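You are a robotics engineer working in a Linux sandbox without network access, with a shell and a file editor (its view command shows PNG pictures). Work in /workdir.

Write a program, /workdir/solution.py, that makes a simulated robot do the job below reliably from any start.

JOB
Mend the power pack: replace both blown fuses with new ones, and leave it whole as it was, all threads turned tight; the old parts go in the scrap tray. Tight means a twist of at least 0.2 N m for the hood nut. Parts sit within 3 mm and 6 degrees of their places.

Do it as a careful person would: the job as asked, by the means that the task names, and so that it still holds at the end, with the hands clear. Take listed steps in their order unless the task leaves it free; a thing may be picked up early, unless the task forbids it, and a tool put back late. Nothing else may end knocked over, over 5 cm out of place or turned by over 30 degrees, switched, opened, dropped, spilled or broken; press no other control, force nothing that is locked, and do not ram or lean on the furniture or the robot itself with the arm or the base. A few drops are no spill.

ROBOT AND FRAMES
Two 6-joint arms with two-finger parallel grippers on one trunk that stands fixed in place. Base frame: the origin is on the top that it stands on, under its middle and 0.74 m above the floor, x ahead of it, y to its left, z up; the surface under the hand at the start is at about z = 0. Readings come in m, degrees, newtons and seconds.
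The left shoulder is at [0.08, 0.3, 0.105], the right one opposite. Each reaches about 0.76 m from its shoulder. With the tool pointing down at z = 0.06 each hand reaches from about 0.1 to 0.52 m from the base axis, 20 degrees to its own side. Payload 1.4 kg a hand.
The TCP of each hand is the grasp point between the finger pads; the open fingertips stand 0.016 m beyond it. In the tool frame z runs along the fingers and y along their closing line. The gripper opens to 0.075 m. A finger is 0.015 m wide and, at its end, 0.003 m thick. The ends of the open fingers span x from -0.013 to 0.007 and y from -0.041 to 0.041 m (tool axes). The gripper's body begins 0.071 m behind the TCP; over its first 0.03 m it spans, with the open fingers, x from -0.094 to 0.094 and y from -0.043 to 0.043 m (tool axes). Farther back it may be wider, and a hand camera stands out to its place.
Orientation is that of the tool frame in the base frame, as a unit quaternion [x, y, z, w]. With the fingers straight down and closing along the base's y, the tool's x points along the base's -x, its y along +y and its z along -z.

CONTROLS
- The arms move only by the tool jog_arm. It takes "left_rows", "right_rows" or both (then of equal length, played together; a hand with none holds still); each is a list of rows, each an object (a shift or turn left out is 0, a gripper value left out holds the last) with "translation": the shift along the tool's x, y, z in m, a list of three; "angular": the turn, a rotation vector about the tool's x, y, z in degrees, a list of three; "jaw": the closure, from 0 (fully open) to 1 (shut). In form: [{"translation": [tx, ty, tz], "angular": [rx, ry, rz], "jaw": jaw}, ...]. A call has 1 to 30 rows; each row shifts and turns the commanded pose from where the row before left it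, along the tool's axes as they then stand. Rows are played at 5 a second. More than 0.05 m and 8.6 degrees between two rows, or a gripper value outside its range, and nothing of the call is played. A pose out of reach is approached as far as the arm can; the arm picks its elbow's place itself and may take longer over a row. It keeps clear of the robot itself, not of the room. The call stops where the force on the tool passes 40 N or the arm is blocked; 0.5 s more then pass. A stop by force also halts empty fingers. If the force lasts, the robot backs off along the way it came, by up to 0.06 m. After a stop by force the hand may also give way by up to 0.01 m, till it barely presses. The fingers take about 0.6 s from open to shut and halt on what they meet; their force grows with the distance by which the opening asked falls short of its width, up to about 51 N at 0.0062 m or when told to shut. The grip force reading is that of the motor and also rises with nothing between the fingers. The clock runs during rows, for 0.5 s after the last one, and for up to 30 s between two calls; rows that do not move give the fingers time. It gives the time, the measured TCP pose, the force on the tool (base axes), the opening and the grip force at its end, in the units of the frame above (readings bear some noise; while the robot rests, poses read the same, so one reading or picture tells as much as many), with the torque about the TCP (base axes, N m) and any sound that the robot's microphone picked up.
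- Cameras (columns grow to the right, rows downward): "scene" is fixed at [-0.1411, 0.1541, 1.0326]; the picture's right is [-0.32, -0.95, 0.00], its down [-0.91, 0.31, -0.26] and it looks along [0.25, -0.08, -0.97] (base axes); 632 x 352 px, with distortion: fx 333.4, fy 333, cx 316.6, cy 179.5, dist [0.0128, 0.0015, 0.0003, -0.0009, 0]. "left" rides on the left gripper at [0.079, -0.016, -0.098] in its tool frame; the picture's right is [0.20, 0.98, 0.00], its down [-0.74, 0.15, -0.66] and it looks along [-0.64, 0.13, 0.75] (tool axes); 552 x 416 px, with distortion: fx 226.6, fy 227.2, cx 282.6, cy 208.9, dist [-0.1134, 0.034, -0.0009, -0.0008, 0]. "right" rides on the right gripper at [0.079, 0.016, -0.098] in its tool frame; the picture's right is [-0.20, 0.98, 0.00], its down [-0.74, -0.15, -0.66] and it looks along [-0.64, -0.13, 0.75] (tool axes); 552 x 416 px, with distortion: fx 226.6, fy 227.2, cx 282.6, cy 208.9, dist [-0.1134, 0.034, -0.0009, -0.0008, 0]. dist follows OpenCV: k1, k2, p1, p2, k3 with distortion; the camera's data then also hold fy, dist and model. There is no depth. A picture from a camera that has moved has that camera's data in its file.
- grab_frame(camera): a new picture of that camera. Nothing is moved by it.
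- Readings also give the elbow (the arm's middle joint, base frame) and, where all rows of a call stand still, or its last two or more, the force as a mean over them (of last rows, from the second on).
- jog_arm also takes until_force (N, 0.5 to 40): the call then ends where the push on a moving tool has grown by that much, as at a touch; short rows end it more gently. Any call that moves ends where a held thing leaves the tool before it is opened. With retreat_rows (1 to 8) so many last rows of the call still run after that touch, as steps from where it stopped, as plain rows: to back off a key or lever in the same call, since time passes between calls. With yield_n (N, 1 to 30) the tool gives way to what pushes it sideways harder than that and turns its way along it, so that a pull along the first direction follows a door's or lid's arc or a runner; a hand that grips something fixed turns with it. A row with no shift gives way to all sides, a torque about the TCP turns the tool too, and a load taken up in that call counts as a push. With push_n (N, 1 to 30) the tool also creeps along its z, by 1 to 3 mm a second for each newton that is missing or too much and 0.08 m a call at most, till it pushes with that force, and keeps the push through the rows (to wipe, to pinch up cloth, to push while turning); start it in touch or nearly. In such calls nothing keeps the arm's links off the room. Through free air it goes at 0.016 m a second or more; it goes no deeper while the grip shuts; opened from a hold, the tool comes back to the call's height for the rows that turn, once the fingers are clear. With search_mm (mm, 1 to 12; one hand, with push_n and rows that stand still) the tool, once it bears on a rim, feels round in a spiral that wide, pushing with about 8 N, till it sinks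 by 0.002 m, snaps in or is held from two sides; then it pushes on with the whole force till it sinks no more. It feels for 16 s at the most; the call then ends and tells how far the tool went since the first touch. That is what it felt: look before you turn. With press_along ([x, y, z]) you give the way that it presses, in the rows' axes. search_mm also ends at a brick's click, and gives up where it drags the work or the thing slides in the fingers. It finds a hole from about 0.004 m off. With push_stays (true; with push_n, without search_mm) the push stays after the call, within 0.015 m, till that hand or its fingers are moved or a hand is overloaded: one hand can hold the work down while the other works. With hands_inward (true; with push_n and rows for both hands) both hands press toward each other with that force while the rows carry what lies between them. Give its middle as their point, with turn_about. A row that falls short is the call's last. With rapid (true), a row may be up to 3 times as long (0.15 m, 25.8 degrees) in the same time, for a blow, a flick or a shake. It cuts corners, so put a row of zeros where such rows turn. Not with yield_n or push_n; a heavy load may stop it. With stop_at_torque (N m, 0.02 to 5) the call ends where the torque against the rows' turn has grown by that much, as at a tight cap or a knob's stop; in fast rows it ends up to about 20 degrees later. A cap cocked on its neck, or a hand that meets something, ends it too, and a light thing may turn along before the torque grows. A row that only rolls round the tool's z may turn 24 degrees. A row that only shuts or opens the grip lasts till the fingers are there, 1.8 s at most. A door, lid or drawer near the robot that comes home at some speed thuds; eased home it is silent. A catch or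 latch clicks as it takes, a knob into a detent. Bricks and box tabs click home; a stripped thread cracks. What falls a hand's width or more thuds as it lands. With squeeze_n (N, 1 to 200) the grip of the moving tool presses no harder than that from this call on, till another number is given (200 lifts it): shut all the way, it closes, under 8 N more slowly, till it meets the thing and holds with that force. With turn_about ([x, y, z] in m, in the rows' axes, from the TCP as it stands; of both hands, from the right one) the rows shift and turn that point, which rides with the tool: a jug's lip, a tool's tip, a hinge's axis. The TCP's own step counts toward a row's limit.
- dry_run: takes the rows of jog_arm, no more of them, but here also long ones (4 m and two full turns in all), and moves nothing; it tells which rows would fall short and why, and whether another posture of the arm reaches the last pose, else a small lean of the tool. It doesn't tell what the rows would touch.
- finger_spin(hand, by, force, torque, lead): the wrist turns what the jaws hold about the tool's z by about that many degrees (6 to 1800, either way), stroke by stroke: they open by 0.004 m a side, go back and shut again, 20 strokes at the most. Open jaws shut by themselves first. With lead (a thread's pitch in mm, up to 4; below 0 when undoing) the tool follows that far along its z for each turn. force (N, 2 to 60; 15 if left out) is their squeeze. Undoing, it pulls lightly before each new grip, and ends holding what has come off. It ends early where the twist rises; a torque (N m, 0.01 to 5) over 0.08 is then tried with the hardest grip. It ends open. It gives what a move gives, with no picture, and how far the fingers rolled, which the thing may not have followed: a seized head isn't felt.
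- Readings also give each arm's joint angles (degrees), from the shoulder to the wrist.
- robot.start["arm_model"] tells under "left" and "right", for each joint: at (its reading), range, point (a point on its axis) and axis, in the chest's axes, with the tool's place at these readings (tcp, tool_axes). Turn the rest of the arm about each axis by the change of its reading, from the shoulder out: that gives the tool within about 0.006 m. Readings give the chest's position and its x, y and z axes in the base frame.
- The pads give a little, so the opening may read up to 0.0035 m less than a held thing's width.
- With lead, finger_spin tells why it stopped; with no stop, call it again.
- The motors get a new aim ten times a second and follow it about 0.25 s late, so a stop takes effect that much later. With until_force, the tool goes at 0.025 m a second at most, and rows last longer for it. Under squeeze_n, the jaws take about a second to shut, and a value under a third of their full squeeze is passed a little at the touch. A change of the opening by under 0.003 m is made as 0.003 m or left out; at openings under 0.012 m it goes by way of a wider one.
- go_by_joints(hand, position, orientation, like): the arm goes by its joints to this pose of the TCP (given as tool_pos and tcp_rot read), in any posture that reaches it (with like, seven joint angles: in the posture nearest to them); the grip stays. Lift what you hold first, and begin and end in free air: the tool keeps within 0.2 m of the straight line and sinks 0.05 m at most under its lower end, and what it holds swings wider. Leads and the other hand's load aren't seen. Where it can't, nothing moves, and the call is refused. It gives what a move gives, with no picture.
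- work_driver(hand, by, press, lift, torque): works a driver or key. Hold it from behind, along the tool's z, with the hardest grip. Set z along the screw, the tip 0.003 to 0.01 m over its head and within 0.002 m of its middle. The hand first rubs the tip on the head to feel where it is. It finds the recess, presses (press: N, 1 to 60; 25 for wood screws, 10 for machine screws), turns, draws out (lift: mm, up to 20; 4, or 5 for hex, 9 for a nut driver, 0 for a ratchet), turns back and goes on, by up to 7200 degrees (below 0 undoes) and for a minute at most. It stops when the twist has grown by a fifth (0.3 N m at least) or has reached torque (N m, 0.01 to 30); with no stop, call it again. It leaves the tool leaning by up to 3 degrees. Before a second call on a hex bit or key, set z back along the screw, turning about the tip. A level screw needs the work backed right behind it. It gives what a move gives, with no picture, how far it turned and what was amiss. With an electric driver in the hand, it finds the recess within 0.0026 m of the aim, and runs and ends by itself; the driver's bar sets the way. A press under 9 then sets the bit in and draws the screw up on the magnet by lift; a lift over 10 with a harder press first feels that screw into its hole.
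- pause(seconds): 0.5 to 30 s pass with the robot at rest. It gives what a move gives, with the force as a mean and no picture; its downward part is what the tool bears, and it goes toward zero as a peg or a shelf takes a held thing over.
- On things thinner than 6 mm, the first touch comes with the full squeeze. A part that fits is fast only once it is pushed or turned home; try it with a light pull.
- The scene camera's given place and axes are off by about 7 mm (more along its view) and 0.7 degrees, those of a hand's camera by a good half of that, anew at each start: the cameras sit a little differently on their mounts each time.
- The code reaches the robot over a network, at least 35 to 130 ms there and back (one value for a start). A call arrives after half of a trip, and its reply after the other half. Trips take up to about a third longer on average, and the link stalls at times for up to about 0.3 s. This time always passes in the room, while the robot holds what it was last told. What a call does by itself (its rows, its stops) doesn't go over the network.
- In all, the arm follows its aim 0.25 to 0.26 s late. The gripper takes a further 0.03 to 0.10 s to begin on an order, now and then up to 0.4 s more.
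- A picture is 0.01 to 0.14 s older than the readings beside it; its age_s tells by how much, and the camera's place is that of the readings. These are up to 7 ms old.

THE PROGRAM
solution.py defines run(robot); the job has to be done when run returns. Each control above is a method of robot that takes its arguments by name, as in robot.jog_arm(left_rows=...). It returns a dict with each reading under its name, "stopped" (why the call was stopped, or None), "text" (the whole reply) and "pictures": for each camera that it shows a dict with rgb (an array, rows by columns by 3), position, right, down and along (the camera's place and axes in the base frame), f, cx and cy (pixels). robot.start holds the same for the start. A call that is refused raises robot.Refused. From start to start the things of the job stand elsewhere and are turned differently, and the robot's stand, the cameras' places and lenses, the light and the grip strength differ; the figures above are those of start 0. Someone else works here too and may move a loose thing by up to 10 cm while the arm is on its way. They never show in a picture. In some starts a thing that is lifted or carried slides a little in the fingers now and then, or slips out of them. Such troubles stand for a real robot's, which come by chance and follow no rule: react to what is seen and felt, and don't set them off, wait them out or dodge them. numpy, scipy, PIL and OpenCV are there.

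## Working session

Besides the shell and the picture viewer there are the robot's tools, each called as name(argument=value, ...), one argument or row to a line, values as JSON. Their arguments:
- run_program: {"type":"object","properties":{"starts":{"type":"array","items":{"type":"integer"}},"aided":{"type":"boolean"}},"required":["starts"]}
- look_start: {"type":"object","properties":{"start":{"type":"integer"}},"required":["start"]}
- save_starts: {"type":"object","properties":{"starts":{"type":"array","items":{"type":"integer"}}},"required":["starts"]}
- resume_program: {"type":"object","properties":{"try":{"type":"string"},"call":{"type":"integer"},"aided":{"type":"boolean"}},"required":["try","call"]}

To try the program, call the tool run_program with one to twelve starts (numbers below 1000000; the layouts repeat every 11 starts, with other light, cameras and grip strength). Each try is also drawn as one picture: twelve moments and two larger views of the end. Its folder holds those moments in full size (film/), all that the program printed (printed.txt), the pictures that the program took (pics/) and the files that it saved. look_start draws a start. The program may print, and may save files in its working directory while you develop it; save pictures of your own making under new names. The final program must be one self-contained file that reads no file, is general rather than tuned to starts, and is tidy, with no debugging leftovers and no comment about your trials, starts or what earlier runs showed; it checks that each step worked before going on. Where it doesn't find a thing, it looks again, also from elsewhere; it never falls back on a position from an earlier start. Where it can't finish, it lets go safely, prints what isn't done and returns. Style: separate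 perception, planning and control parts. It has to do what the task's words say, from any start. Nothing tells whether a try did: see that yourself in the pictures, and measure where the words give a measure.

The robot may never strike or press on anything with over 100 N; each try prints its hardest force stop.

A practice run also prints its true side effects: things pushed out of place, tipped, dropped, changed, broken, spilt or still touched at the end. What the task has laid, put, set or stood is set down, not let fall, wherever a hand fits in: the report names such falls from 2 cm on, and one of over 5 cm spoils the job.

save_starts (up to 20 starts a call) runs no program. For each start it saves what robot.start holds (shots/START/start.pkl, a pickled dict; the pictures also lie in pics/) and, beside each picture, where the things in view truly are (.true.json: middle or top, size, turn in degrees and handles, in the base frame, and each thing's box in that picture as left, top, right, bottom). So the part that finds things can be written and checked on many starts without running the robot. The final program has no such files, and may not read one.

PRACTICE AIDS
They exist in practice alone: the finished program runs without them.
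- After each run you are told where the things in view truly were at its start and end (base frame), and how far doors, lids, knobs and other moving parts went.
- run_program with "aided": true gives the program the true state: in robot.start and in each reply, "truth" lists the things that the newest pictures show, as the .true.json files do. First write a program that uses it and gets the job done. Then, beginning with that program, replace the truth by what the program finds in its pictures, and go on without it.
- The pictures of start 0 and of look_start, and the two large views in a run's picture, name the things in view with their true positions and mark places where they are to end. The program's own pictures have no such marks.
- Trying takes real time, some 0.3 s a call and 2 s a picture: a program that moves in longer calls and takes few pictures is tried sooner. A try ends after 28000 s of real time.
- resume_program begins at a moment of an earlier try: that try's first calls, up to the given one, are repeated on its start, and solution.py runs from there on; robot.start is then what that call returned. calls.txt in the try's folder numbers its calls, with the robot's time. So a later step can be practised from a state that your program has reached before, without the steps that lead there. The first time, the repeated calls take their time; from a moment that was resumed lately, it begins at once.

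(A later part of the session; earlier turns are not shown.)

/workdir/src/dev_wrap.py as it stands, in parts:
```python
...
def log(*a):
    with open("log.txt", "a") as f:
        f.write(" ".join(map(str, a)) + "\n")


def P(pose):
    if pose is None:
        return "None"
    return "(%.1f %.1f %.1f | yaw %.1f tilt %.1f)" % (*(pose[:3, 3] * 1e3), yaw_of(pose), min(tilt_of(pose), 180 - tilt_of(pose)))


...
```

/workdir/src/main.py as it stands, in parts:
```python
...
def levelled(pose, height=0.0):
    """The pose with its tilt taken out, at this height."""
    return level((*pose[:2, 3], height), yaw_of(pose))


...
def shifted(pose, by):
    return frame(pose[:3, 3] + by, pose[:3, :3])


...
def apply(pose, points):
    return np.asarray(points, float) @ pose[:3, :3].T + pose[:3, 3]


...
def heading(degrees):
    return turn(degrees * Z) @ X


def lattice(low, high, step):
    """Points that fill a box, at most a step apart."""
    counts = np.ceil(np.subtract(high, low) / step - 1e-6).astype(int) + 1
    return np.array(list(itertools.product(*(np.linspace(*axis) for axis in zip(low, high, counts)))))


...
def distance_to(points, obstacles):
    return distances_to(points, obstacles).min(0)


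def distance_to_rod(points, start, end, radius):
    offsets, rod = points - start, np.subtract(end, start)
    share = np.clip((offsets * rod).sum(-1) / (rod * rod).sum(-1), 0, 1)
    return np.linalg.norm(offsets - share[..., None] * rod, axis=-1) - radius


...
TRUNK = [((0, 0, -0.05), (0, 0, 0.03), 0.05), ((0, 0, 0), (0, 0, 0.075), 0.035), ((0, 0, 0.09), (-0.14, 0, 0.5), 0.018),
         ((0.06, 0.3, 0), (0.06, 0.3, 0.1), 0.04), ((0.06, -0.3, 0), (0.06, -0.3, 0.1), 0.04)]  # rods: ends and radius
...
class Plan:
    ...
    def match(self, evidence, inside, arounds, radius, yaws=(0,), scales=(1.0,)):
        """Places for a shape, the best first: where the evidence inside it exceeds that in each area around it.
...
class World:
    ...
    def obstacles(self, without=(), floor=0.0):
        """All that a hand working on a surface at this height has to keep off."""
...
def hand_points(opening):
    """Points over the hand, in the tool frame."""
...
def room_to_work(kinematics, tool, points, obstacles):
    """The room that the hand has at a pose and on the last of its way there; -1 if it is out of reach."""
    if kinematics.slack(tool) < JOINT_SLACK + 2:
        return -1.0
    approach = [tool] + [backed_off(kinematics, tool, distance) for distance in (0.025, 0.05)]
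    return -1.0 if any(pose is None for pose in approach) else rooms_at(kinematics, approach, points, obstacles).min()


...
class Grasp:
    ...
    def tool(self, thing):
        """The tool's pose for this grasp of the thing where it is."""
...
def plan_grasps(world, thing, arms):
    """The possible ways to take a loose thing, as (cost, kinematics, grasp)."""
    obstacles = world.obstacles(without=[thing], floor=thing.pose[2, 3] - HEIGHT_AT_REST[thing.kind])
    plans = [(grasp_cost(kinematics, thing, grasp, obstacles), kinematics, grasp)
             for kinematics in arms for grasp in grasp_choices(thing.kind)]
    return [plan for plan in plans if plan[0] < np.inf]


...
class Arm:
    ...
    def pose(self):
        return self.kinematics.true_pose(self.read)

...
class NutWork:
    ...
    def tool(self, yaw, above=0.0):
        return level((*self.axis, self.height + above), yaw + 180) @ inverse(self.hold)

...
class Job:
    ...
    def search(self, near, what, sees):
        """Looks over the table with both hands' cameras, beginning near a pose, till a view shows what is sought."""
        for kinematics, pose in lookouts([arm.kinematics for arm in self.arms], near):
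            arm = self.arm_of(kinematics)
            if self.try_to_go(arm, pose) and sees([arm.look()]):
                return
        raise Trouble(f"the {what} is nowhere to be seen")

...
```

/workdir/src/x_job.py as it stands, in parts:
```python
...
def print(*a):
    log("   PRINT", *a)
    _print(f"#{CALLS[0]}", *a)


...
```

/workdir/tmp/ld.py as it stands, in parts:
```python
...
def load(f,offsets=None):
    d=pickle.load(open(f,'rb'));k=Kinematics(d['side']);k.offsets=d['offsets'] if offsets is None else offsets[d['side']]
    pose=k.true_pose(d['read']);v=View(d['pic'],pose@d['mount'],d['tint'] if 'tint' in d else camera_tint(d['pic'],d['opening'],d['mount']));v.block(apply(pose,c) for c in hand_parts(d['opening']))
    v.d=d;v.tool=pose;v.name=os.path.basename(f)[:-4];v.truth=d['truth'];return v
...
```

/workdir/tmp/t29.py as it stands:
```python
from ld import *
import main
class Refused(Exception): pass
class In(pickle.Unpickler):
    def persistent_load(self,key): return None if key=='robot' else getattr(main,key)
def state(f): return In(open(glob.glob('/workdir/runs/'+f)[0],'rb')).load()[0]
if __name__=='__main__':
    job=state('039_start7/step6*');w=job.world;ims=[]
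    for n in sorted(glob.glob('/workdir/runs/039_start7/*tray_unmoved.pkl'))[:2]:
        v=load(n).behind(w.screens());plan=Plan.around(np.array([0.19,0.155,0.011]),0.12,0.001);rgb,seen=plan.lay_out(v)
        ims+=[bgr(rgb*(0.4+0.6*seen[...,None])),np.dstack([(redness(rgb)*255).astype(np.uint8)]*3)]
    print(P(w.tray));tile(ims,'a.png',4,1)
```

run_program(
  starts=[55,56,57,58,59,60,61,62,63,64,65],
  aided=true,
)

```text
start 55: the program ran to its end; ended at 952 s after 593 calls; force stops 0; side effects: none; picture: runs/049_start55/film.png
truly, at the start (base frame, m): power pack hood middle [0.135, -0.06, 0.082], turned -90.0 degrees; new fuse middle [0.0, 0.119, 0.005], turned -70.0 degrees; new fuse middle [0.125, -0.19, 0.005], turned 124.0 degrees; hood nut middle [0.135, 0.012, 0.097], turned -90.0 degrees; hood nut middle [0.135, -0.132, 0.097], turned -90.0 degrees; scrap tray top [0.19, 0.155, 0.004], turned -90.0 degrees; scrap tray middle [0.19, 0.155, 0.011], turned -90.0 degrees; power pack leaflet middle [0.43, -0.016, 0.133], turned -107.0 degrees; nail brush middle [0.46, 0.62, 0.137], turned -10.0 degrees; power pack chassis middle [0.135, -0.06, 0.051], turned -90.0 degrees; safety goggles middle [0.3, 0.66, 0.157], turned -75.0 degrees; fuse rest middle [0.065, 0.145, 0.011], turned -90.0 degrees; cross screwdriver middle [0.62, 0.64, 0.135], turned -70.0 degrees
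truly, at the end (base frame, m): power pack hood middle [0.135, -0.059, 0.082], turned -90.0 degrees; hood nut middle [0.135, 0.012, 0.097], turned -61.0 degrees; hood nut middle [0.135, -0.132, 0.097], turned -26.0 degrees; blown fuse middle [0.19, 0.176, 0.009], turned -60.0 degrees; blown fuse middle [0.192, 0.134, 0.009], turned 0.0 degrees; scrap tray top [0.19, 0.155, 0.004], turned -90.0 degrees; scrap tray middle [0.19, 0.155, 0.011], turned -90.0 degrees; safety goggles middle [0.3, 0.66, 0.157], turned -75.0 degrees; fuse rest middle [0.065, 0.145, 0.011], turned -90.0 degrees; nail brush middle [0.46, 0.62, 0.137], turned -10.0 degrees; power pack chassis middle [0.135, -0.06, 0.051], turned -90.0 degrees; power pack leaflet middle [0.43, -0.016, 0.133], turned -107.0 degrees
#593 done 593

start 56: the program ran to its end; ended at 1052 s after 670 calls; force stops 0; side effects: none; picture: runs/049_start56/film.png
truly, at the start (base frame, m): power pack hood middle [0.135, -0.06, 0.082], turned -90.0 degrees; new fuse middle [0.013, 0.094, 0.015], turned 46.0 degrees; new fuse middle [0.114, 0.076, 0.005], turned -61.0 degrees; hood nut middle [0.135, 0.012, 0.097], turned -90.0 degrees; hood nut middle [0.135, -0.132, 0.097], turned -90.0 degrees; scrap tray top [0.19, 0.155, 0.004], turned -90.0 degrees; scrap tray middle [0.19, 0.155, 0.011], turned -90.0 degrees; nail brush middle [0.46, 0.62, 0.137], turned -10.0 degrees; power pack leaflet middle [0.4, -0.181, 0.133], turned -105.0 degrees; safety goggles middle [0.3, 0.66, 0.157], turned -75.0 degrees; cross screwdriver middle [0.62, 0.64, 0.135], turned -70.0 degrees; power pack chassis middle [0.135, -0.06, 0.051], turned -90.0 degrees; fuse rest middle [0.025, 0.108, 0.011],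 turned -120.0 degrees
truly, at the end (base frame, m): power pack hood middle [0.135, -0.06, 0.082], turned -90.0 degrees; hood nut middle [0.135, 0.012, 0.097], turned -61.0 degrees; hood nut middle [0.134, -0.132, 0.097], turned 12.0 degrees; blown fuse middle [0.189, 0.178, 0.009], turned -60.0 degrees; blown fuse middle [0.191, 0.132, 0.009], turned 0.0 degrees; scrap tray top [0.19, 0.155, 0.004], turned -90.0 degrees; power pack leaflet middle [0.4, -0.181, 0.133], turned -105.0 degrees; scrap tray middle [0.19, 0.155, 0.011], turned -90.0 degrees; safety goggles middle [0.3, 0.66, 0.157], turned -75.0 degrees; power pack chassis middle [0.134, -0.06, 0.051], turned -90.0 degrees; nail brush middle [0.46, 0.62, 0.137], turned -10.0 degrees; fuse rest middle [0.025, 0.108, 0.011], turned -120.0 degrees
#670 done 670

start 57: the program ran to its end; ended at 874 s after 560 calls; force stops 0; side effects: none; picture: runs/049_start57/film.png
truly, at the start (base frame, m): power pack hood middle [0.135, -0.06, 0.082], turned -90.0 degrees; new fuse middle [0.126, 0.053, 0.005], turned 0.0 degrees; new fuse middle [0.265, -0.063, 0.005], turned -125.0 degrees; hood nut middle [0.135, 0.012, 0.097], turned -90.0 degrees; hood nut middle [0.135, -0.132, 0.097], turned -90.0 degrees; scrap tray top [0.19, 0.155, 0.004], turned -90.0 degrees; power pack leaflet middle [0.451, -0.097, 0.133], turned -89.0 degrees; scrap tray middle [0.19, 0.155, 0.011], turned -90.0 degrees; power pack chassis middle [0.135, -0.06, 0.051], turned -90.0 degrees; nail brush middle [0.46, 0.62, 0.137], turned -10.0 degrees; fuse rest middle [0.065, 0.145, 0.011], turned -90.0 degrees; cross screwdriver middle [0.62, 0.64, 0.135], turned -70.0 degrees
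truly, at the end (base frame, m): power pack hood middle [0.134, -0.059, 0.082], turned -90.0 degrees; hood nut middle [0.135, 0.012, 0.097], turned -59.0 degrees; hood nut middle [0.135, -0.132, 0.097], turned -4.0 degrees; blown fuse middle [0.188, 0.179, 0.009], turned -90.0 degrees; blown fuse middle [0.191, 0.13, 0.009], turned 0.0 degrees; scrap tray top [0.19, 0.155, 0.004], turned -90.0 degrees; scrap tray middle [0.19, 0.155, 0.011], turned -90.0 degrees; fuse rest middle [0.065, 0.145, 0.011], turned -90.0 degrees; power pack leaflet middle [0.451, -0.097, 0.133], turned -89.0 degrees; power pack chassis middle [0.135, -0.06, 0.051], turned -90.0 degrees
#560 done 560

start 58: the program ran to its end; ended at 945 s after 605 calls; force stops 0; side effects: none; picture: runs/049_start58/film.png
truly, at the start (base frame, m): power pack hood middle [0.135, -0.06, 0.082], turned -90.0 degrees; new fuse middle [0.245, -0.027, 0.005], turned -121.0 degrees; new fuse middle [-0.022, 0.178, 0.005], turned -136.0 degrees; hood nut middle [0.135, 0.012, 0.097], turned -90.0 degrees; hood nut middle [0.135, -0.132, 0.097], turned -90.0 degrees; scrap tray top [0.19, 0.155, 0.004], turned -90.0 degrees; power pack leaflet middle [0.449, -0.09, 0.133], turned -85.0 degrees; scrap tray middle [0.19, 0.155, 0.011], turned -90.0 degrees; power pack chassis middle [0.135, -0.06, 0.051], turned -90.0 degrees; nail brush middle [0.46, 0.62, 0.137], turned -10.0 degrees; safety goggles middle [0.3, 0.66, 0.157], turned -75.0 degrees; fuse rest middle [0.065, 0.145, 0.011], turned -90.0 degrees; cross screwdriver middle [0.62, 0.64, 0.135], turned -70.0 degrees
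truly, at the end (base frame, m): power pack hood middle [0.136, -0.059, 0.082], turned -90.0 degrees; hood nut middle [0.135, 0.012, 0.097], turned -63.0 degrees; hood nut middle [0.135, -0.132, 0.097], turned -66.0 degrees; blown fuse middle [0.19, 0.18, 0.009], turned -90.0 degrees; blown fuse middle [0.193, 0.129, 0.009], turned 0.0 degrees; scrap tray top [0.19, 0.155, 0.004], turned -90.0 degrees; scrap tray middle [0.19, 0.155, 0.011], turned -90.0 degrees; safety goggles middle [0.3, 0.66, 0.157], turned -75.0 degrees; fuse rest middle [0.065, 0.145, 0.011], turned -90.0 degrees; power pack leaflet middle [0.449, -0.09, 0.133], turned -85.0 degrees; power pack chassis middle [0.135, -0.06, 0.051], turned -90.0 degrees
#516 Trying to screw the second nut tight: the nut has slid in the fingers.
#605 done 605

start 59: the program ran to its end; ended at 996 s after 593 calls; force stops 0; side effects: none; picture: runs/049_start59/film.png
truly, at the start (base frame, m): power pack hood middle [0.135, -0.06, 0.082], turned -90.0 degrees; new fuse middle [0.218, 0.065, 0.005], turned -172.0 degrees; new fuse middle [0.039, -0.117, 0.005], turned -156.0 degrees; hood nut middle [0.135, 0.012, 0.097], turned -90.0 degrees; hood nut middle [0.135, -0.132, 0.097], turned -90.0 degrees; scrap tray top [0.19, 0.155, 0.004], turned -90.0 degrees; scrap tray middle [0.19, 0.155, 0.011], turned -90.0 degrees; nail brush middle [0.46, 0.62, 0.137], turned -10.0 degrees; power pack leaflet middle [0.411, -0.056, 0.133], turned -98.0 degrees; fuse rest middle [0.065, 0.145, 0.011], turned -90.0 degrees; safety goggles middle [0.3, 0.66, 0.157], turned -75.0 degrees; cross screwdriver middle [0.62, 0.64, 0.135], turned -70.0 degrees; power pack chassis middle [0.135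, -0.06, 0.051], turned -90.0 degrees
truly, at the end (base frame, m): power pack hood middle [0.136, -0.059, 0.082], turned -90.0 degrees; hood nut middle [0.135, 0.012, 0.097], turned -64.0 degrees; hood nut middle [0.135, -0.132, 0.097], turned -73.0 degrees; blown fuse middle [0.191, 0.182, 0.009], turned -60.0 degrees; blown fuse middle [0.192, 0.133, 0.009], turned 0.0 degrees; scrap tray top [0.19, 0.155, 0.004], turned -90.0 degrees; scrap tray middle [0.19, 0.155, 0.011], turned -90.0 degrees; safety goggles middle [0.3, 0.66, 0.157], turned -75.0 degrees; fuse rest middle [0.065, 0.145, 0.011], turned -90.0 degrees; power pack leaflet middle [0.411, -0.056, 0.133], turned -98.0 degrees; power pack chassis middle [0.135, -0.06, 0.051], turned -90.0 degrees
#339 Trying to fit the second new fuse: the fuse has slid in the fingers.
#593 done 593

start 60: the program ran to its end; ended at 979 s after 597 calls; force stops 0; side effects: none; picture: runs/049_start60/film.png
truly, at the start (base frame, m): power pack hood middle [0.135, -0.06, 0.082], turned -90.0 degrees; new fuse middle [0.105, 0.092, 0.005], turned 162.0 degrees; new fuse middle [-0.012, 0.201, 0.005], turned 103.0 degrees; hood nut middle [0.135, 0.012, 0.097], turned -90.0 degrees; hood nut middle [0.135, -0.132, 0.097], turned -90.0 degrees; scrap tray top [0.19, 0.155, 0.004], turned -90.0 degrees; power pack leaflet middle [0.433, -0.06, 0.133], turned -75.0 degrees; scrap tray middle [0.19, 0.155, 0.011], turned -90.0 degrees; power pack chassis middle [0.135, -0.06, 0.051], turned -90.0 degrees; nail brush middle [0.46, 0.62, 0.137], turned -10.0 degrees; safety goggles middle [0.3, 0.66, 0.157], turned -75.0 degrees; fuse rest middle [0.065, 0.145, 0.011], turned -90.0 degrees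; cross screwdriver middle [0.62, 0.64, 0.135], turned -70.0 degrees
truly, at the end (base frame, m): power pack hood middle [0.136, -0.06, 0.082], turned -90.0 degrees; hood nut middle [0.135, 0.012, 0.097], turned -56.0 degrees; hood nut middle [0.134, -0.132, 0.097], turned 50.0 degrees; blown fuse middle [0.188, 0.184, 0.009], turned -89.0 degrees; blown fuse middle [0.191, 0.133, 0.009], turned 1.0 degrees; scrap tray top [0.19, 0.155, 0.004], turned -90.0 degrees; scrap tray middle [0.19, 0.155, 0.011], turned -90.0 degrees; safety goggles middle [0.3, 0.66, 0.157], turned -75.0 degrees; fuse rest middle [0.065, 0.145, 0.011], turned -90.0 degrees; power pack chassis middle [0.135, -0.06, 0.051], turned -90.0 degrees; nail brush middle [0.46, 0.62, 0.137], turned -10.0 degrees; power pack leaflet middle [0.433, -0.06, 0.133], turned -75.0 degrees
#597 done 597

start 61: the program ran to its end; ended at 911 s after 586 calls; force stops 0; side effects: none; picture: runs/049_start61/film.png
truly, at the start (base frame, m): power pack hood middle [0.135, -0.06, 0.082], turned -90.0 degrees; new fuse middle [0.0, 0.2, 0.005], turned 114.0 degrees; new fuse middle [0.1, 0.066, 0.005], turned 141.0 degrees; hood nut middle [0.135, 0.012, 0.097], turned -90.0 degrees; hood nut middle [0.135, -0.132, 0.097], turned -90.0 degrees; scrap tray top [0.19, 0.155, 0.004], turned -90.0 degrees; scrap tray middle [0.19, 0.155, 0.011], turned -90.0 degrees; power pack leaflet middle [0.454, -0.019, 0.133], turned -76.0 degrees; nail brush middle [0.46, 0.62, 0.137], turned -10.0 degrees; power pack chassis middle [0.135, -0.06, 0.051], turned -90.0 degrees; fuse rest middle [0.065, 0.145, 0.011], turned -90.0 degrees; safety goggles middle [0.3, 0.66, 0.157], turned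 -75.0 degrees; cross screwdriver middle [0.62, 0.64, 0.135], turned -70.0 degrees
truly, at the end (base frame, m): power pack hood middle [0.135, -0.061, 0.082], turned -90.0 degrees; hood nut middle [0.135, 0.012, 0.097], turned -118.0 degrees; hood nut middle [0.135, -0.132, 0.097], turned -26.0 degrees; blown fuse middle [0.199, 0.175, 0.009], turned -60.0 degrees; blown fuse middle [0.193, 0.13, 0.009], turned -30.0 degrees; scrap tray top [0.19, 0.155, 0.004], turned -90.0 degrees; scrap tray middle [0.19, 0.155, 0.011], turned -90.0 degrees; safety goggles middle [0.3, 0.66, 0.157], turned -75.0 degrees; fuse rest middle [0.065, 0.145, 0.011], turned -90.0 degrees; nail brush middle [0.46, 0.62, 0.137], turned -10.0 degrees; power pack chassis middle [0.135, -0.06, 0.051], turned -90.0 degrees; power pack leaflet middle [0.454, -0.019, 0.133], turned -76.0 degrees
#586 done 586

start 62: the program ran to its end; ended at 1013 s after 694 calls; force stops 0; side effects: none; picture: runs/049_start62/film.png
truly, at the start (base frame, m): power pack hood middle [0.135, -0.06, 0.082], turned -90.0 degrees; new fuse middle [0.255, -0.035, 0.005], turned 23.0 degrees; new fuse middle [0.092, 0.106, 0.005], turned 86.0 degrees; hood nut middle [0.135, 0.012, 0.097], turned -90.0 degrees; hood nut middle [0.135, -0.132, 0.097], turned -90.0 degrees; scrap tray top [0.19, 0.155, 0.004], turned -90.0 degrees; power pack leaflet middle [0.428, -0.133, 0.133], turned -81.0 degrees; scrap tray middle [0.19, 0.155, 0.011], turned -90.0 degrees; power pack chassis middle [0.135, -0.06, 0.051], turned -90.0 degrees; nail brush middle [0.46, 0.62, 0.137], turned -10.0 degrees; safety goggles middle [0.3, 0.66, 0.157], turned -75.0 degrees; fuse rest middle [0.056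, 0.157, 0.011], turned -88.0 degrees; cross screwdriver middle [0.62, 0.64, 0.135], turned -70.0 degrees
truly, at the end (base frame, m): power pack hood middle [0.134, -0.059, 0.082], turned -90.0 degrees; hood nut middle [0.135, 0.012, 0.097], turned -60.0 degrees; hood nut middle [0.135, -0.132, 0.097], turned -26.0 degrees; blown fuse middle [0.191, 0.18, 0.009], turned -90.0 degrees; blown fuse middle [0.19, 0.132, 0.009], turned 0.0 degrees; scrap tray top [0.19, 0.155, 0.004], turned -90.0 degrees; scrap tray middle [0.19, 0.155, 0.011], turned -90.0 degrees; power pack leaflet middle [0.428, -0.133, 0.133], turned -81.0 degrees; safety goggles middle [0.3, 0.66, 0.157], turned -75.0 degrees; fuse rest middle [0.056, 0.157, 0.011], turned -88.0 degrees; nail brush middle [0.46, 0.62, 0.137], turned -10.0 degrees; power pack chassis middle [0.135, -0.06, 0.051], turned -90.0 degrees
#389 Trying to put the hood back: the hood slipped out of the fingers.
#471 Trying to screw the first nut tight: the nut has slid in the fingers.
#509 Trying to screw the first nut tight: the nut slipped out of the fingers.
#694 done 694

start 63: the program ran to its end; ended at 970 s after 628 calls; force stops 0; side effects: none; picture: runs/049_start63/film.png
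truly, at the start (base frame, m): power pack hood middle [0.135, -0.06, 0.082], turned -90.0 degrees; new fuse middle [0.249, -0.067, 0.005], turned 140.0 degrees; new fuse middle [-0.037, 0.131, 0.005], turned -71.0 degrees; hood nut middle [0.135, 0.012, 0.097], turned -90.0 degrees; hood nut middle [0.135, -0.132, 0.097], turned -90.0 degrees; scrap tray top [0.19, 0.155, 0.004], turned -90.0 degrees; scrap tray middle [0.19, 0.155, 0.011], turned -90.0 degrees; power pack leaflet middle [0.427, -0.035, 0.133], turned -89.0 degrees; power pack chassis middle [0.135, -0.06, 0.051], turned -90.0 degrees; nail brush middle [0.46, 0.62, 0.137], turned -10.0 degrees; fuse rest middle [0.065, 0.145, 0.011], turned -90.0 degrees; cross screwdriver middle [0.62, 0.64, 0.135], turned -70.0 degrees
truly, at the end (base frame, m): power pack hood middle [0.135, -0.059, 0.082], turned -90.0 degrees; hood nut middle [0.135, 0.012, 0.097], turned -118.0 degrees; hood nut middle [0.135, -0.132, 0.097], turned -50.0 degrees; blown fuse middle [0.191, 0.176, 0.009], turned -60.0 degrees; blown fuse middle [0.19, 0.133, 0.009], turned 0.0 degrees; scrap tray top [0.19, 0.155, 0.004], turned -90.0 degrees; scrap tray middle [0.19, 0.155, 0.011], turned -90.0 degrees; fuse rest middle [0.065, 0.145, 0.011], turned -90.0 degrees; power pack chassis middle [0.135, -0.06, 0.051], turned -90.0 degrees; power pack leaflet middle [0.427, -0.035, 0.133], turned -89.0 degrees
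#628 done 628

start 64: the program ran to its end; ended at 1021 s after 625 calls; force stops 0; side effects: none; picture: runs/049_start64/film.png
truly, at the start (base frame, m): power pack hood middle [0.135, -0.06, 0.082], turned -90.0 degrees; new fuse middle [-0.024, 0.161, 0.005], turned 96.0 degrees; new fuse middle [-0.045, 0.121, 0.005], turned -61.0 degrees; hood nut middle [0.135, 0.012, 0.097], turned -90.0 degrees; hood nut middle [0.135, -0.132, 0.097], turned -90.0 degrees; scrap tray top [0.19, 0.155, 0.004], turned -90.0 degrees; power pack leaflet middle [0.416, -0.146, 0.133], turned -85.0 degrees; scrap tray middle [0.19, 0.155, 0.011], turned -90.0 degrees; power pack chassis middle [0.135, -0.06, 0.051], turned -90.0 degrees; nail brush middle [0.46, 0.62, 0.137], turned -10.0 degrees; fuse rest middle [0.063, 0.155, 0.011], turned -86.0 degrees; safety goggles middle [0.3, 0.66, 0.157], turned -75.0 degrees; cross screwdriver middle [0.62, 0.64, 0.135], turned -70.0 degrees
truly, at the end (base frame, m): power pack hood middle [0.134, -0.059, 0.082], turned -90.0 degrees; hood nut middle [0.135, 0.012, 0.097], turned -64.0 degrees; hood nut middle [0.135, -0.132, 0.097], turned -29.0 degrees; blown fuse middle [0.188, 0.182, 0.009], turned -90.0 degrees; blown fuse middle [0.192, 0.132, 0.009], turned 0.0 degrees; scrap tray top [0.19, 0.155, 0.004], turned -90.0 degrees; scrap tray middle [0.19, 0.155, 0.011], turned -90.0 degrees; power pack leaflet middle [0.416, -0.146, 0.133], turned -85.0 degrees; safety goggles middle [0.3, 0.66, 0.157], turned -75.0 degrees; fuse rest middle [0.063, 0.155, 0.011], turned -86.0 degrees; nail brush middle [0.46, 0.62, 0.137], turned -10.0 degrees; power pack chassis middle [0.135, -0.06, 0.051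], turned -90.0 degrees
#531 Trying to screw the second nut tight: the nut has slid in the fingers.
#625 done 625

start 65: the program ran to its end; ended at 890 s after 532 calls; force stops 0; side effects: none; picture: runs/049_start65/film.png
truly, at the start (base frame, m): power pack hood middle [0.135, -0.06, 0.082], turned -90.0 degrees; new fuse middle [0.09, 0.081, 0.005], turned 167.0 degrees; new fuse middle [-0.034, 0.08, 0.005], turned -161.0 degrees; hood nut middle [0.135, 0.012, 0.097], turned -90.0 degrees; hood nut middle [0.135, -0.132, 0.097], turned -90.0 degrees; scrap tray top [0.19, 0.155, 0.004], turned -90.0 degrees; power pack leaflet middle [0.375, -0.04, 0.133], turned -93.0 degrees; scrap tray middle [0.19, 0.155, 0.011], turned -90.0 degrees; nail brush middle [0.46, 0.62, 0.137], turned -10.0 degrees; power pack chassis middle [0.135, -0.06, 0.051], turned -90.0 degrees; safety goggles middle [0.3, 0.66, 0.157], turned -75.0 degrees; cross screwdriver middle [0.62, 0.64, 0.135], turned -70.0 degrees; fuse rest middle [-0.006, 0.159, 0.011], turned -104.0 degrees
truly, at the end (base frame, m): power pack hood middle [0.135, -0.059, 0.082], turned -90.0 degrees; hood nut middle [0.135, 0.012, 0.097], turned -60.0 degrees; hood nut middle [0.135, -0.132, 0.097], turned -29.0 degrees; blown fuse middle [0.189, 0.183, 0.009], turned -90.0 degrees; blown fuse middle [0.191, 0.133, 0.009], turned 0.0 degrees; scrap tray top [0.189, 0.155, 0.004], turned -90.0 degrees; scrap tray middle [0.189, 0.155, 0.011], turned -90.0 degrees; safety goggles middle [0.3, 0.66, 0.157], turned -75.0 degrees; power pack chassis middle [0.135, -0.06, 0.051], turned -90.0 degrees; nail brush middle [0.46, 0.62, 0.137], turned -10.0 degrees; power pack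 leaflet middle [0.375, -0.04, 0.133], turned -93.0 degrees; fuse rest middle [-0.006, 0.159, 0.011], turned -104.0 degrees
#532 done 532
```

```bash
cd /workdir/tmp; cat > t88.py <<'EOF'
import sys,re,glob
for run in sys.argv[1:]:
  for f in sorted(glob.glob('/workdir/runs/%s*/log.txt'%run)):
    L=open(f).read().split('\n');cur=[];st=[];tries=0
    for l in L:
        m=re.match(r'#(\d+) (\w) (\S+) \d+ \(\S+ \S+ (\S+) y(\S+) .* / (\S+) Fz \S+ Tz (\S+) w(\S+) g(\d+)(.*)',l)
        if m:
            if m.group(3).startswith('press<start_thread'): tries+=1
            if m.group(3).startswith('swing<stroke<do_up'): st.append(m.group(6))
            if m.group(3).startswith('press<tighten'): cur.append('%s/%s'%(m.group(6)[1:],m.group(7)));y=m.group(5);g=m.group(9)
            if m.group(3).startswith('release<regrip<tighten') and cur: cur=['(%d)'%len(cur)]
            if 'crack' in l: cur.append('CRACK')
        if 'do_up ->' in l: print(f[-10:-8],'tries',tries,'strokes',len(st),'free',sorted(st)[len(st)//2],'|',*cur[:1],*cur[1:][-6:],'n',len(cur),'g',g,l.split()[2]);cur=[];st=[];tries=0
EOF
python3 t88.py 049; python3 t85.py 049; grep -h "TRUTH" /workdir/runs/049_start55/log.txt | sed -n 10p
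```

```text
55 r #332    REAL -1.4/5.7 -0.7/6.0 1.9/3.8 SNAP 1.0/-1.0 1.0/-0.3 OK
55 l #387    REAL -1.1/5.5 0.3/6.0 1.6/4.6 SNAP 0.1/-1.1 0.8/0.0 OK
56 l #374    REAL -0.7/5.4 0.1/6.0 1.7/4.1 0.1/-0.9 SNAP 0.8/-0.2 OK
56 l #455    REAL -0.5/5.7 0.9/6.4 1.7/5.1 SNAP 0.1/-1.3 0.9/-0.5 OK
57 l #305    REAL -1.6/5.8 -1.0/6.3 1.7/3.9 SNAP 0.4/-1.3 0.9/-0.5 OK
57 r #341    REAL -0.4/6.1 1.1/6.7 1.2/3.4 SNAP 0.3/-1.5 0.6/-0.5 OK
58 l #338    REAL -1.7/6.4 -0.9/6.5 1.6/5.0 SNAP 0.2/-0.4 0.9/0.4 OK
58 r #377    REAL -1.3/5.9 1.2/6.8 1.9/3.9 SNAP 0.8/-1.4 1.2/-0.4 OK
59 l #295    REAL -0.9/4.9 -0.5/5.3 1.4/3.6 SNAP 0.2/-1.5 0.9/-0.3 OK
59 r #387    REAL -0.9/5.9 -0.1/6.8 2.0/4.1 SNAP 1.1/-1.5 1.1/-0.7 OK
60 r #340    REAL -0.3/6.2 1.7/7.3 1.7/4.9 SNAP 0.3/-0.6 0.5/0.3 OK
60 l #381    REAL -0.7/5.9 -0.1/6.2 1.8/3.7 SNAP 0.4/-1.3 0.5/-0.6 OK
61 r #337    REAL -1.2/5.0 -0.4/5.4 1.1/1.6 SNAP -0.4/-2.2 0.0/-0.8 OK
61 l #378    REAL -1.5/6.2 -0.6/5.9 1.4/4.5 SNAP -0.4/-1.1 0.6/-0.1 OK
62 r #294    REAL -1.7/6.3 1.7/7.3 2.1/4.3 SNAP 0.8/-1.9 1.1/-0.7 OK
62 l #369    REAL -1.1/5.1 0.2/5.8 1.1/3.7 SNAP -0.2/-2.0 0.3/-1.2 OK
63 r #298    REAL -1.1/5.9 -0.7/6.3 2.6/4.2 SNAP 1.2/-0.7 1.3/0.0 OK
63 l #371    REAL -1.1/5.9 0.3/6.4 1.2/4.9 SNAP 0.0/-0.7 0.6/0.2 OK
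64 l #305    REAL -1.9/5.1 -0.8/5.3 1.0/3.1 SNAP -0.4/-2.3 0.4/-1.2 OK
64 l #377    REAL -1.9/5.6 -1.4/6.4 2.2/4.4 SNAP 0.9/-0.8 1.0/-0.1 OK
65 l #291    REAL -0.9/5.7 -0.2/5.9 1.5/3.4 SNAP 0.1/-1.1 0.8/-0.6 OK
65 l #333    REAL -1.2/5.3 -0.4/6.0 1.4/4.2 -0.1/-1.3 SNAP 0.1/-0.5 OK
   TRUTH hood[284, -359, 36]180.0/0 orangerelay[169, -90, 67]-90.0/0 newfuse[107, -31, 61]90.0/15 newfuse[107, -89, 61]-90.0/23 hoodnut[260, 317, 7]8.0/0 hoodnut[-16, -127, 7]134.0/0 chassis[135, -60, 51]-90.0/0 fuserest[65, 145, 11]-90.0/0 scraptray[190, 155, 11]-90.0/0Traceback (most recent call last):
  File "/workdir/tmp/t88.py", line 13, in <module>
    if 'do_up ->' in l: print(f[-10:-8],'tries',tries,'strokes',len(st),'free',sorted(st)[len(st)//2],'|',*cur[:1],*cur[1:][-6:],'n',len(cur),'g',g,l.split()[2]);cur=[];st=[];tries=0
                                                                                                                                                  ^
NameError: name 'g' is not defined
```

```bash
cd /workdir/tmp; grep -n "tighten" /workdir/runs/049_start55/log.txt | head -30 | cut -c1-170
```

```text
619:#499 l release<regrip<tighten 1 (133.8 12.2 110.6 y-155 t1.0) lag 0.0 -0.3 0.1 / -0.2 Fz -1.3 Tz -0.07 w40.4 g0  
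620:#500 l swing<regrip<tighten 10 (133.3 14.1 110.4 y25 t0.2) lag 0.5 0.2 -0.4 / -0.4 Fz -1.4 Tz -0.08 w40.4 g0  
621:#501 l grip<regrip<tighten 1 (133.7 12.5 110.4 y25 t0.2) lag 0.1 1.8 -0.4 / -0.2 Fz 0.1 Tz -0.01 w24.4 g51  
622:#502 l press<press<tighten 1 (132.8 12.7 110.3 y23 t0.3) lag 1.0 1.6 -1.3 / -1.9 Fz 0.8 Tz 0.17 w24.4 g51  
623:#503 l press<press<tighten 1 (132.8 12.8 110.4 y19 t0.2) lag 1.0 1.5 -1.4 / -2.0 Fz -1.0 Tz 0.25 w24.4 g51  
624:#504 l press<press<tighten 1 (133.7 13.2 110.3 y16 t0.2) lag 0.1 1.2 -1.3 / -2.7 Fz -0.7 Tz 0.38 w24.4 g50  
625:#505 l press<press<tighten 1 (133.0 12.5 110.4 y12 t0.3) lag 0.8 1.8 -1.4 / -3.1 Fz 0.7 Tz 0.46 w24.4 g52  
719:#584 r release<regrip<tighten 1 (135.7 -129.8 107.7 y24 t0.7) lag -0.3 0.5 -0.1 / -0.5 Fz 0.7 Tz -0.04 w40.2 g0  
720:#585 r swing<regrip<tighten 9 (134.1 -130.4 110.8 y174 t0.2) lag -0.7 -0.2 -0.8 / -0.5 Fz 1.1 Tz -0.02 w40.2 g0  
721:#586 r settle<regrip<tighten 1 (133.7 -131.7 110.2 y174 t0.3) lag -0.9 0.9 -0.8 / -0.6 Fz 1.6 Tz -0.02 w40.2 g0  
722:#587 r grip<regrip<tighten 1 (133.5 -129.0 109.5 y174 t0.5) lag -0.7 -1.8 -0.1 / -0.3 Fz 0.2 Tz 0.01 w24.2 g51  
723:#588 r press<press<tighten 1 (133.3 -128.7 109.5 y172 t0.4) lag 0.1 -2.0 -0.5 / -2.4 Fz 0.2 Tz 0.32 w24.0 g51  
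724:#589 r press<press<tighten 1 (133.8 -129.0 109.4 y169 t0.3) lag -0.5 -1.7 -0.5 / -3.0 Fz 0.2 Tz 0.28 w24.0 g51  
```

```bash
cd /workdir/tmp; sed -i "s/startswith('press<tighten')/startswith('press<press<tighten')/; s/startswith('press<start_thread')/startswith('press<press<start_thread')/" t88.py; python3 t88.py 049;  grep -n "do_up\|tighten" /workdir/runs/049_start55/log.txt | sed -n '28,46p' | cut -c1-220
```

```text
55 tries 1 strokes 10 free -0.4 | 1.9/0.17 2.0/0.25 2.7/0.38 3.1/0.46 n 4 g 52 True
55 tries 1 strokes 10 free -0.4 | 2.4/0.32 3.0/0.28 n 2 g 51 True
56 tries 4 strokes 10 free -0.3 | 2.0/0.16 2.2/0.2 2.6/0.37 3.1/0.39 n 4 g 59 True
56 tries 1 strokes 10 free -0.3 | 2.6/0.38 2.8/0.28 3.6/0.45 n 3 g 59 True
57 tries 1 strokes 10 free -0.4 | 2.4/0.13 2.8/0.3 3.5/0.32 n 3 g 57 True
57 tries 1 strokes 10 free -31.4 | 2.5/0.24 3.5/0.31 n 2 g 56 True
58 tries 1 strokes 10 free -0.4 | 1.9/0.2 2.1/0.32 3.0/0.24 3.1/0.31 3.4/0.35 n 5 g 52 True
58 tries 1 strokes 10 free -0.3 | 2.0/0.26 3.1/0.3 n 2 g 52 True
59 tries 1 strokes 10 free 0.0 | 1.9/0.23 2.1/0.34 2.3/0.25 3.0/0.26 n 4 g 59 True
59 tries 1 strokes 10 free -0.4 | 2.5/0.23 2.9/0.36 n 2 g 59 True
60 tries 1 strokes 10 free -0.3 | 1.9/0.24 2.5/0.3 3.2/0.38 n 3 g 50 True
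60 tries 1 strokes 10 free -0.4 | 2.0/0.22 3.4/0.26 n 2 g 50 True
61 tries 1 strokes 11 free -0.4 | 2.6/0.31 3.3/0.33 3.4/0.41 n 3 g 51 True
61 tries 1 strokes 10 free -0.3 | 2.4/0.2 2.9/0.3 3.4/0.38 n 3 g 51 True
62 tries 1 strokes 10 free -0.2 | 2.2/0.38 2.4/0.33 2.6/0.37 3.3/0.36 n 4 g 57 True
62 tries 1 strokes 10 free -77.2 | 2.2/0.21 2.6/0.31 3.5/0.34 n 3 g 57 True
63 tries 1 strokes 11 free -0.4 | 2.0/0.25 2.6/0.3 3.0/0.4 3.3/0.44 n 4 g 56 True
63 tries 1 strokes 10 free -0.3 | 2.0/0.22 2.5/0.18 2.8/0.39 3.0/0.3 3.6/0.45 n 5 g 56 True
64 tries 2 strokes 10 free -0.6 | 1.8/0.14 2.3/0.35 2.7/0.3 3.1/0.38 3.7/0.56 n 5 g 52 True
64 tries 1 strokes 10 free -77.9 | 2.1/0.31 2.6/0.26 3.2/0.38 n 3 g 52 True
65 tries 1 strokes 10 free -0.5 | 2.4/0.25 2.6/0.27 3.2/0.48 3.6/0.42 n 4 g 50 True
65 tries 1 strokes 10 free -0.3 | 2.3/0.21 2.8/0.46 3.5/0.5 n 3 g 50 True
603:#483 l swing<stroke<do_up 13 (133.9 12.4 113.0 y170 t0.7) lag -0.1 1.9 -2.1 / -0.1 Fz 0.6 Tz 0.07 w24.6 g28  
604:#484 l release<regrip<do_up 1 (134.2 13.6 112.1 y170 t0.5) lag -0.4 0.7 -1.2 / -0.3 Fz 0.8 Tz 0.02 w39.6 g0  
605:#485 l swing<regrip<do_up 13 (134.2 16.1 111.3 y39 t0.5) lag -0.4 -1.7 0.5 / 0.1 Fz -0.1 Tz -0.02 w39.6 g0  
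606:#486 l settle<regrip<do_up 1 (133.8 14.8 111.5 y40 t0.3) lag -0.3 -1.6 0.7 / -0.2 Fz 0.1 Tz -0.03 w39.6 g0  
607:#487 l grip<regrip<do_up 1 (134.9 13.7 111.5 y40 t0.3) lag -1.4 -0.4 0.7 / -0.2 Fz -0.2 Tz 0.01 w24.6 g29  
608:#488 l swing<stroke<do_up 13 (133.5 12.0 112.4 y170 t0.7) lag 0.3 2.3 -2.1 / -0.1 Fz 2.1 Tz 0.08 w24.4 g28  
609:#489 l release<regrip<do_up 1 (133.9 13.2 111.5 y170 t0.6) lag -0.1 1.2 -1.2 / -0.3 Fz 0.7 Tz 0.02 w39.6 g0  
610:#490 l swing<regrip<do_up 13 (135.5 14.8 110.6 y40 t0.5) lag -1.7 -0.4 0.6 / -0.3 Fz 1.1 Tz -0.06 w39.6 g0  
611:#491 l settle<regrip<do_up 1 (133.7 14.9 111.2 y40 t0.2) lag -1.0 -0.9 0.4 / -0.3 Fz 1.4 Tz 0.01 w39.6 g0  
612:#492 l grip<regrip<do_up 1 (134.1 13.5 111.6 y40 t0.3) lag -1.4 0.5 0.0 / -0.2 Fz 0.2 Tz -0.03 w25.0 g29  
613:#493 l swing<stroke<do_up 13 (133.8 12.1 112.3 y170 t0.6) lag 0.0 2.2 -2.7 / -0.0 Fz 3.4 Tz -0.02 w25.0 g29  
614:#494 l release<regrip<do_up 1 (134.0 12.1 112.3 y170 t0.6) lag -0.2 2.2 -2.7 / -0.0 Fz 0.4 Tz -0.02 w40.0 g0  
615:#495 l swing<regrip<do_up 13 (134.7 15.7 109.0 y40 t0.6) lag -0.9 -1.3 1.5 / -0.3 Fz -0.2 Tz -0.04 w40.0 g0  
616:#496 l settle<regrip<do_up 1 (134.0 15.2 110.1 y40 t0.4) lag -0.8 -1.9 1.6 / -0.3 Fz 0.4 Tz -0.01 w40.0 g0  
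617:#497 l grip<regrip<do_up 1 (134.9 13.6 110.2 y40 t0.4) lag -1.7 0.1 1.4 / -0.3 Fz -0.6 Tz -0.01 w24.6 g27  
618:#498 l swing<stroke<do_up 13 (133.8 11.9 110.7 y-155 t1.4) lag 0.1 2.5 -1.7 / -35.1 Fz -0.1 Tz -0.1 w24.4 g26 stopped in row 12 (left hand): the torque grew by the amount asked; the commanded pose is now the measured
619:#499 l release<regrip<tighten 1 (133.8 12.2 110.6 y-155 t1.0) lag 0.0 -0.3 0.1 / -0.2 Fz -1.3 Tz -0.07 w40.4 g0  
620:#500 l swing<regrip<tighten 10 (133.3 14.1 110.4 y25 t0.2) lag 0.5 0.2 -0.4 / -0.4 Fz -1.4 Tz -0.08 w40.4 g0  
621:#501 l grip<regrip<tighten 1 (133.7 12.5 110.4 y25 t0.2) lag 0.1 1.8 -0.4 / -0.2 Fz 0.1 Tz -0.01 w24.4 g51  
```

```bash
cd /workdir/tmp; cat > t89.py <<'EOF'
# per step: calls, approaches, parks, searches, small rooms
import sys,re,glob
for run in sys.argv[1:]:
  for f in sorted(glob.glob('/workdir/runs/%s*/log.txt'%run)):
    L=open(f).read().split('\n');out=[];s=None
    for l in L+['===== 99 x 0']:
        if l.startswith('====='):
            if s is not None: out.append('%d:%d%s'%(s,n-n0,ev))
            s=int(l.split()[1]);n=n0=int(l.split()[-1]);ev=''
        m=re.match(r'#(\d+)',l)
        if m: n=int(m.group(1))
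        if 'approach ->' in l: ev+='a'
        if 'release<set_down' in l: ev+='p'
        if re.search(r'look \d+_._search',l): ev+='s'
        if re.search(r'detour room 4 \d',l): ev+='4'
        if 'PRINT' in l and 'done' not in l: ev+='!'
        if re.search('sees .* False',l): ev+='f'
        if re.search('find_(board|hood) -> None',l): ev+='n'
        if 'slide_of_held -> inf' in l: ev+='i'
        if re.search('stopped in',l) and 'torque' not in l: ev+='X'
    print(f.split('start')[-1][:-8],*out[1:])
EOF
python3 t89.py 049; python3 t51.py 049 | grep -v look_at_pack
```

```text
55 1:51 2:0 3:65p 4:63p 5:23p 6:23p 7:20p 8:77aaipa 9:54aaa 10:30a 11:86a 12:86a
56 1:53 2:0 3:63p 4:64p 5:22p 6:23p 7:20p 8:119aaapapa 9:80aaafffipa 10:30a 11:98a 12:83a
57 1:51 2:0 3:65p 4:67p 5:23p 6:23p 7:21p 8:45aaa 9:35a 10:55a 11:78a 12:82a
58 1:51 2:0 3:64p 4:70p 5:23p 6:23p 7:23p 8:74apa 9:38a 10:31a 11:83a 12:110ai!pa
59 1:51 2:0 3:66p 4:62p 5:23p 6:22p 7:21p 8:40aa 9:91aaa!pa 10:33a 11:83a 12:86a
60 1:51 2:0 3:62p 4:67p 5:22p 6:21p 7:22p 8:85aapa 9:40a 10:39a 11:87a 12:86a
61 1:51 2:0 3:66p 4:67p 5:23p 6:25p 7:22p 8:73apa 9:40aa 10:29a 11:89a 12:86a
62 1:51 2:0 3:63p 4:63p 5:22p 6:23p 7:21p 8:41a 9:74apa 10:77aX!sapa 11:157a!paX!sa 12:87a
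63 1:51 2:0 3:67p 4:66p 5:22p 6:25p 7:20p 8:37a 9:72afffipa 10:69aaapa 11:92a 12:92a
64 1:51 2:0 3:63p 4:64p 5:23p 6:23p 7:20p 8:51aaa 9:71apa 10:31a 11:91a 12:122a!pa
65 1:51 2:0 3:64p 4:65p 5:22p 6:22p 7:21p 8:36a 9:41aa 10:32a 11:81a 12:82a
049_start55
    303_r_set_down new fuse [ 126 -189    5  124]->[ 184 -220    5  150]
    341_l_close_in new fuse [  0 119   5 -70]->[-18 165   5 -70]
    345_l_close_in new fuse [-18 165   5 -70]->[-21 173   5 -70]
    512_r_close_in hood nut [137  15 114 -38]->[135  12  97 -61]
049_start56
    262_r_close_in new fuse [114  76   5 -61]->[106 120   5 -61]
    268_l_close_in new fuse [106 120   5 -61]->[110 159   5 -61]
    336_l_set_down new fuse [343 212   6  90]->[ 361  271    5 -121]
    592_r_close_in hood nut [138  11 116 -35]->[135  12  97 -61]
049_start57
    265_l_close_in new fuse [126  53   5   0]->[55 95  5  0]
    269_l_close_in new fuse [55 95  5  0]->[ 43 100   5   0]
    484_r_close_in hood nut [138  13 113 -33]->[135  12  97 -59]
049_start58
    500_r_close_in hood nut [139  14 116 -36]->[135  12  97 -63]
049_start59
049_start60
    260_l_close_in new fuse [105  92   5 162]->[ 51  64   5 162]
    516_r_close_in hood nut [139  13 115 -33]->[135  12  97 -56]
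049_start61
    346_l_close_in new fuse [  0 200   5 114]->[-49 163   5 113]
    505_r_close_in hood nut [135  12 116 -90]->[ 135   12   97 -118]
049_start62
    395_r_search hood [ 223 -357   36   90]->[ 220 -351   36   89]
    419_r_set_down hood [ 220 -351   36   89]->[ 224 -298   36   90]
    613_r_close_in hood nut [132  12 115 -29]->[135  12  97 -60]
049_start63
    268_r_close_in hood [ 230 -275   36  -89]->[ 259 -350   36  -89]
    337_l_set_down new fuse [-32 132   5 -70]->[-39 177   5 -89]
    413_r_set_down hood [ 257 -350   36  -89]->[ 232 -357   36   61]
    542_r_close_in hood nut [139  12 116 -90]->[ 135   12   97 -118]
049_start64
    260_l_close_in new fuse [-24 161   5  96]->[-13 206   5  96]
    264_l_close_in new fuse [-13 206   5  96]->[ -1 226   5  96]
    342_l_set_down new fuse [-45 121   5 -62]->[-39 105   5  30]
    509_r_close_in hood nut [136  13 114 -37]->[135  12  97 -65]
049_start65
```

```bash
cd /workdir/tmp; cat > t90.py <<'EOF'
from t29 import *
import main
rng=np.random.default_rng(int(sys.argv[1]));res=[]
for s in range(55+int(sys.argv[1]),66,2):
    job=state('049_start%d/step8_*'%s);w=job.world;K=[a.kinematics for a in job.arms]
    for fuse in job.new:
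        p0=fuse.pose.copy();obs=w.obstacles(without=[fuse])
        def clear(p):
            pts=apply(p,lattice((-0.019,0,0),(0.019,0,0),0.005))
            return min(distance_to(pts,obs).min(),distance_to_rod(pts,*TRUNK[0]).min())-0.005
        for k in range(14):
            d=rng.uniform(0.04,0.12)*heading(rng.uniform(0,360));p=levelled(shifted(p0,d),0.005);touch=False
            while clear(p)<0 and np.linalg.norm(d)>0.003:
                d=d*(1-0.001/np.linalg.norm(d));p=levelled(shifted(p0,d),0.005);touch=True
            if clear(p)<0 or p[0,3]<-0.095: continue
            fuse.pose=p;pl=sorted(plan_grasps(w,fuse,K),key=lambda x:x[0])
            room=room_to_work(pl[0][1],pl[0][2].tool(fuse),hand_points(pl[0][2].opening),w.obstacles(without=[fuse])) if pl else -1
            res.append((s,p,touch,pl[0][0] if pl else np.inf,room,len(pl),clear(p)))
        fuse.pose=p0
pickle.dump(res,open('mc%s.p'%sys.argv[1],'wb'))
EOF
time (python3 t90.py 0 & python3 t90.py 1; wait)
cat > t91.py <<'EOF'
from t29 import *
res=pickle.load(open('mc0.p','rb'))+pickle.load(open('mc1.p','rb'))
for touch in (False,True):
    r=[x for x in res if x[2]==touch];c=np.array([x[3] for x in r])
    print(touch,len(r),'inf',np.isinf(c).sum(),'>100',((c>100)&(c<1e9)).sum())
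    for x in r:
        if x[3]>100: print('   ',x[0],P(x[1])[:28],'cost %.0f room %.1f n %d clear %.0f'%(x[3],x[4]*1e3,x[5],x[6]*1e3))
EOF
python3 t91.py
```

```text
False 116 inf 0 >100 5
    59 (208.7 107.1 5.0 | yaw -174. cost 114 room -1.3 n 755 clear 4
    65 (83.9 42.2 5.0 | yaw -11.7 t cost 110 room 2.8 n 56 clear 1
    58 (0.2 280.8 5.0 | yaw -136.5  cost 145 room -1.5 n 5 clear 1
    60 (184.2 45.8 5.0 | yaw -15.5  cost 105 room 0.6 n 130 clear 2
    64 (13.5 203.7 5.0 | yaw -83.4  cost 113 room -0.2 n 41 clear 1
True 165 inf 8 >100 36
    55 (115.6 -267.3 5.0 | yaw -56. cost 171 room 4.1 n 19 clear 0
    55 (103.0 -191.6 5.0 | yaw -56. cost 102 room 3.4 n 131 clear 0
    57 (128.9 37.1 5.0 | yaw 0.1 ti cost 128 room 2.9 n 7 clear 0
    57 (99.2 36.4 5.0 | yaw 0.1 til cost 128 room 2.7 n 7 clear 0
    57 (117.8 37.4 5.0 | yaw 0.1 ti cost 125 room 3.4 n 7 clear 1
    57 (159.4 37.4 5.0 | yaw 0.1 ti cost 130 room 2.7 n 7 clear 0
    57 (151.1 37.6 5.0 | yaw 0.1 ti cost 129 room 2.9 n 7 clear 0
    57 (169.2 37.6 5.0 | yaw 0.1 ti cost 127 room 3.5 n 8 clear 0
    57 (37.2 52.0 5.0 | yaw 0.1 til cost 111 room 1.2 n 9 clear 0
    57 (127.8 37.6 5.0 | yaw 0.1 ti cost 126 room 3.3 n 7 clear 1
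    59 (169.4 82.6 5.0 | yaw -174.0 cost 112 room -2.2 n 792 clear 0
    59 (164.0 35.3 5.0 | yaw -174.0 cost 148 room 0.4 n 10 clear 0
    59 (221.8 80.3 5.0 | yaw -174.0 cost 110 room -2.5 n 676 clear 1
    59 (224.0 80.4 5.0 | yaw -174.0 cost 112 room -2.6 n 670 clear 1
    59 (155.7 35.7 5.0 | yaw -174.0 cost 147 room 0.4 n 10 clear 0
    59 (162.4 35.3 5.0 | yaw -174.0 cost 148 room 0.4 n 10 clear 0
    59 (182.2 82.1 5.0 | yaw -174.0 cost 111 room -2.4 n 784 clear 0
    59 (13.5 -53.9 5.0 | yaw -158.8 cost inf room -1000.0 n 0 clear 0
    61 (17.3 57.5 5.0 | yaw -40.3 t cost inf room -1000.0 n 0 clear 0
    61 (46.2 33.0 5.0 | yaw -40.3 t cost inf room -1000.0 n 0 clear 0
    61 (44.4 35.2 5.0 | yaw -40.3 t cost inf room -1000.0 n 0 clear 1
    61 (9.6 206.9 5.0 | yaw -67.6 t cost 103 room 1.6 n 113 clear 0
    61 (9.3 207.3 5.0 | yaw -67.6 t cost 103 room 1.7 n 118 clear 1
    61 (11.2 202.1 5.0 | yaw -67.6  cost 117 room 0.3 n 115 clear 1
    61 (11.0 204.4 5.0 | yaw -67.6  cost 114 room 7.7 n 99 clear 0
    61 (11.1 202.0 5.0 | yaw -67.6  cost 116 room 0.4 n 118 clear 1
    65 (95.2 41.9 5.0 | yaw -11.7 t cost 151 room 0.3 n 53 clear 1
    65 (80.8 41.2 5.0 | yaw -11.7 t cost 111 room 2.2 n 47 clear 0
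    65 (99.0 41.9 5.0 | yaw -11.7 t cost 151 room 0.3 n 49 clear 1
    65 (35.3 48.6 5.0 | yaw -11.7 t cost inf room -1000.0 n 0 clear 0
    65 (115.6 41.5 5.0 | yaw -11.7  cost 160 room -0.3 n 30 clear 0
    65 (33.9 49.3 5.0 | yaw -11.7 t cost inf room -1000.0 n 0 clear 0
    65 (116.1 42.0 5.0 | yaw -11.7  cost 153 room 0.2 n 43 clear 1
    65 (112.3 41.2 5.0 | yaw -11.7  cost 163 room -0.5 n 27 clear 0
    65 (-9.0 55.9 5.0 | yaw -160.0  cost inf room -1000.0 n 0 clear 1
    65 (-4.6 57.7 5.0 | yaw -160.0  cost inf room -1000.0 n 0 clear 1
    56 (71.7 25.8 5.0 | yaw -134.6  cost 190 room -3.1 n 4 clear 1
    60 (111.8 41.7 5.0 | yaw -15.5  cost 128 room 0.1 n 49 clear 0
    60 (137.2 42.8 5.0 | yaw -15.5  cost 126 room 0.2 n 53 clear 0
    60 (115.3 42.0 5.0 | yaw -15.5  cost 125 room 0.3 n 50 clear 0
    60 (110.7 42.0 5.0 | yaw -15.5  cost 123 room 0.4 n 48 clear 1
    60 (9.1 219.5 5.0 | yaw -73.9 t cost 113 room 0.6 n 73 clear 1
    60 (9.3 225.8 5.0 | yaw -73.9 t cost 119 room 0.3 n 61 clear 0
    62 (126.4 95.1 5.0 | yaw -94.3  cost 105 room 3.5 n 356 clear 1
real	7m14.284s
user	11m40.685s
sys	0m10.396s
```

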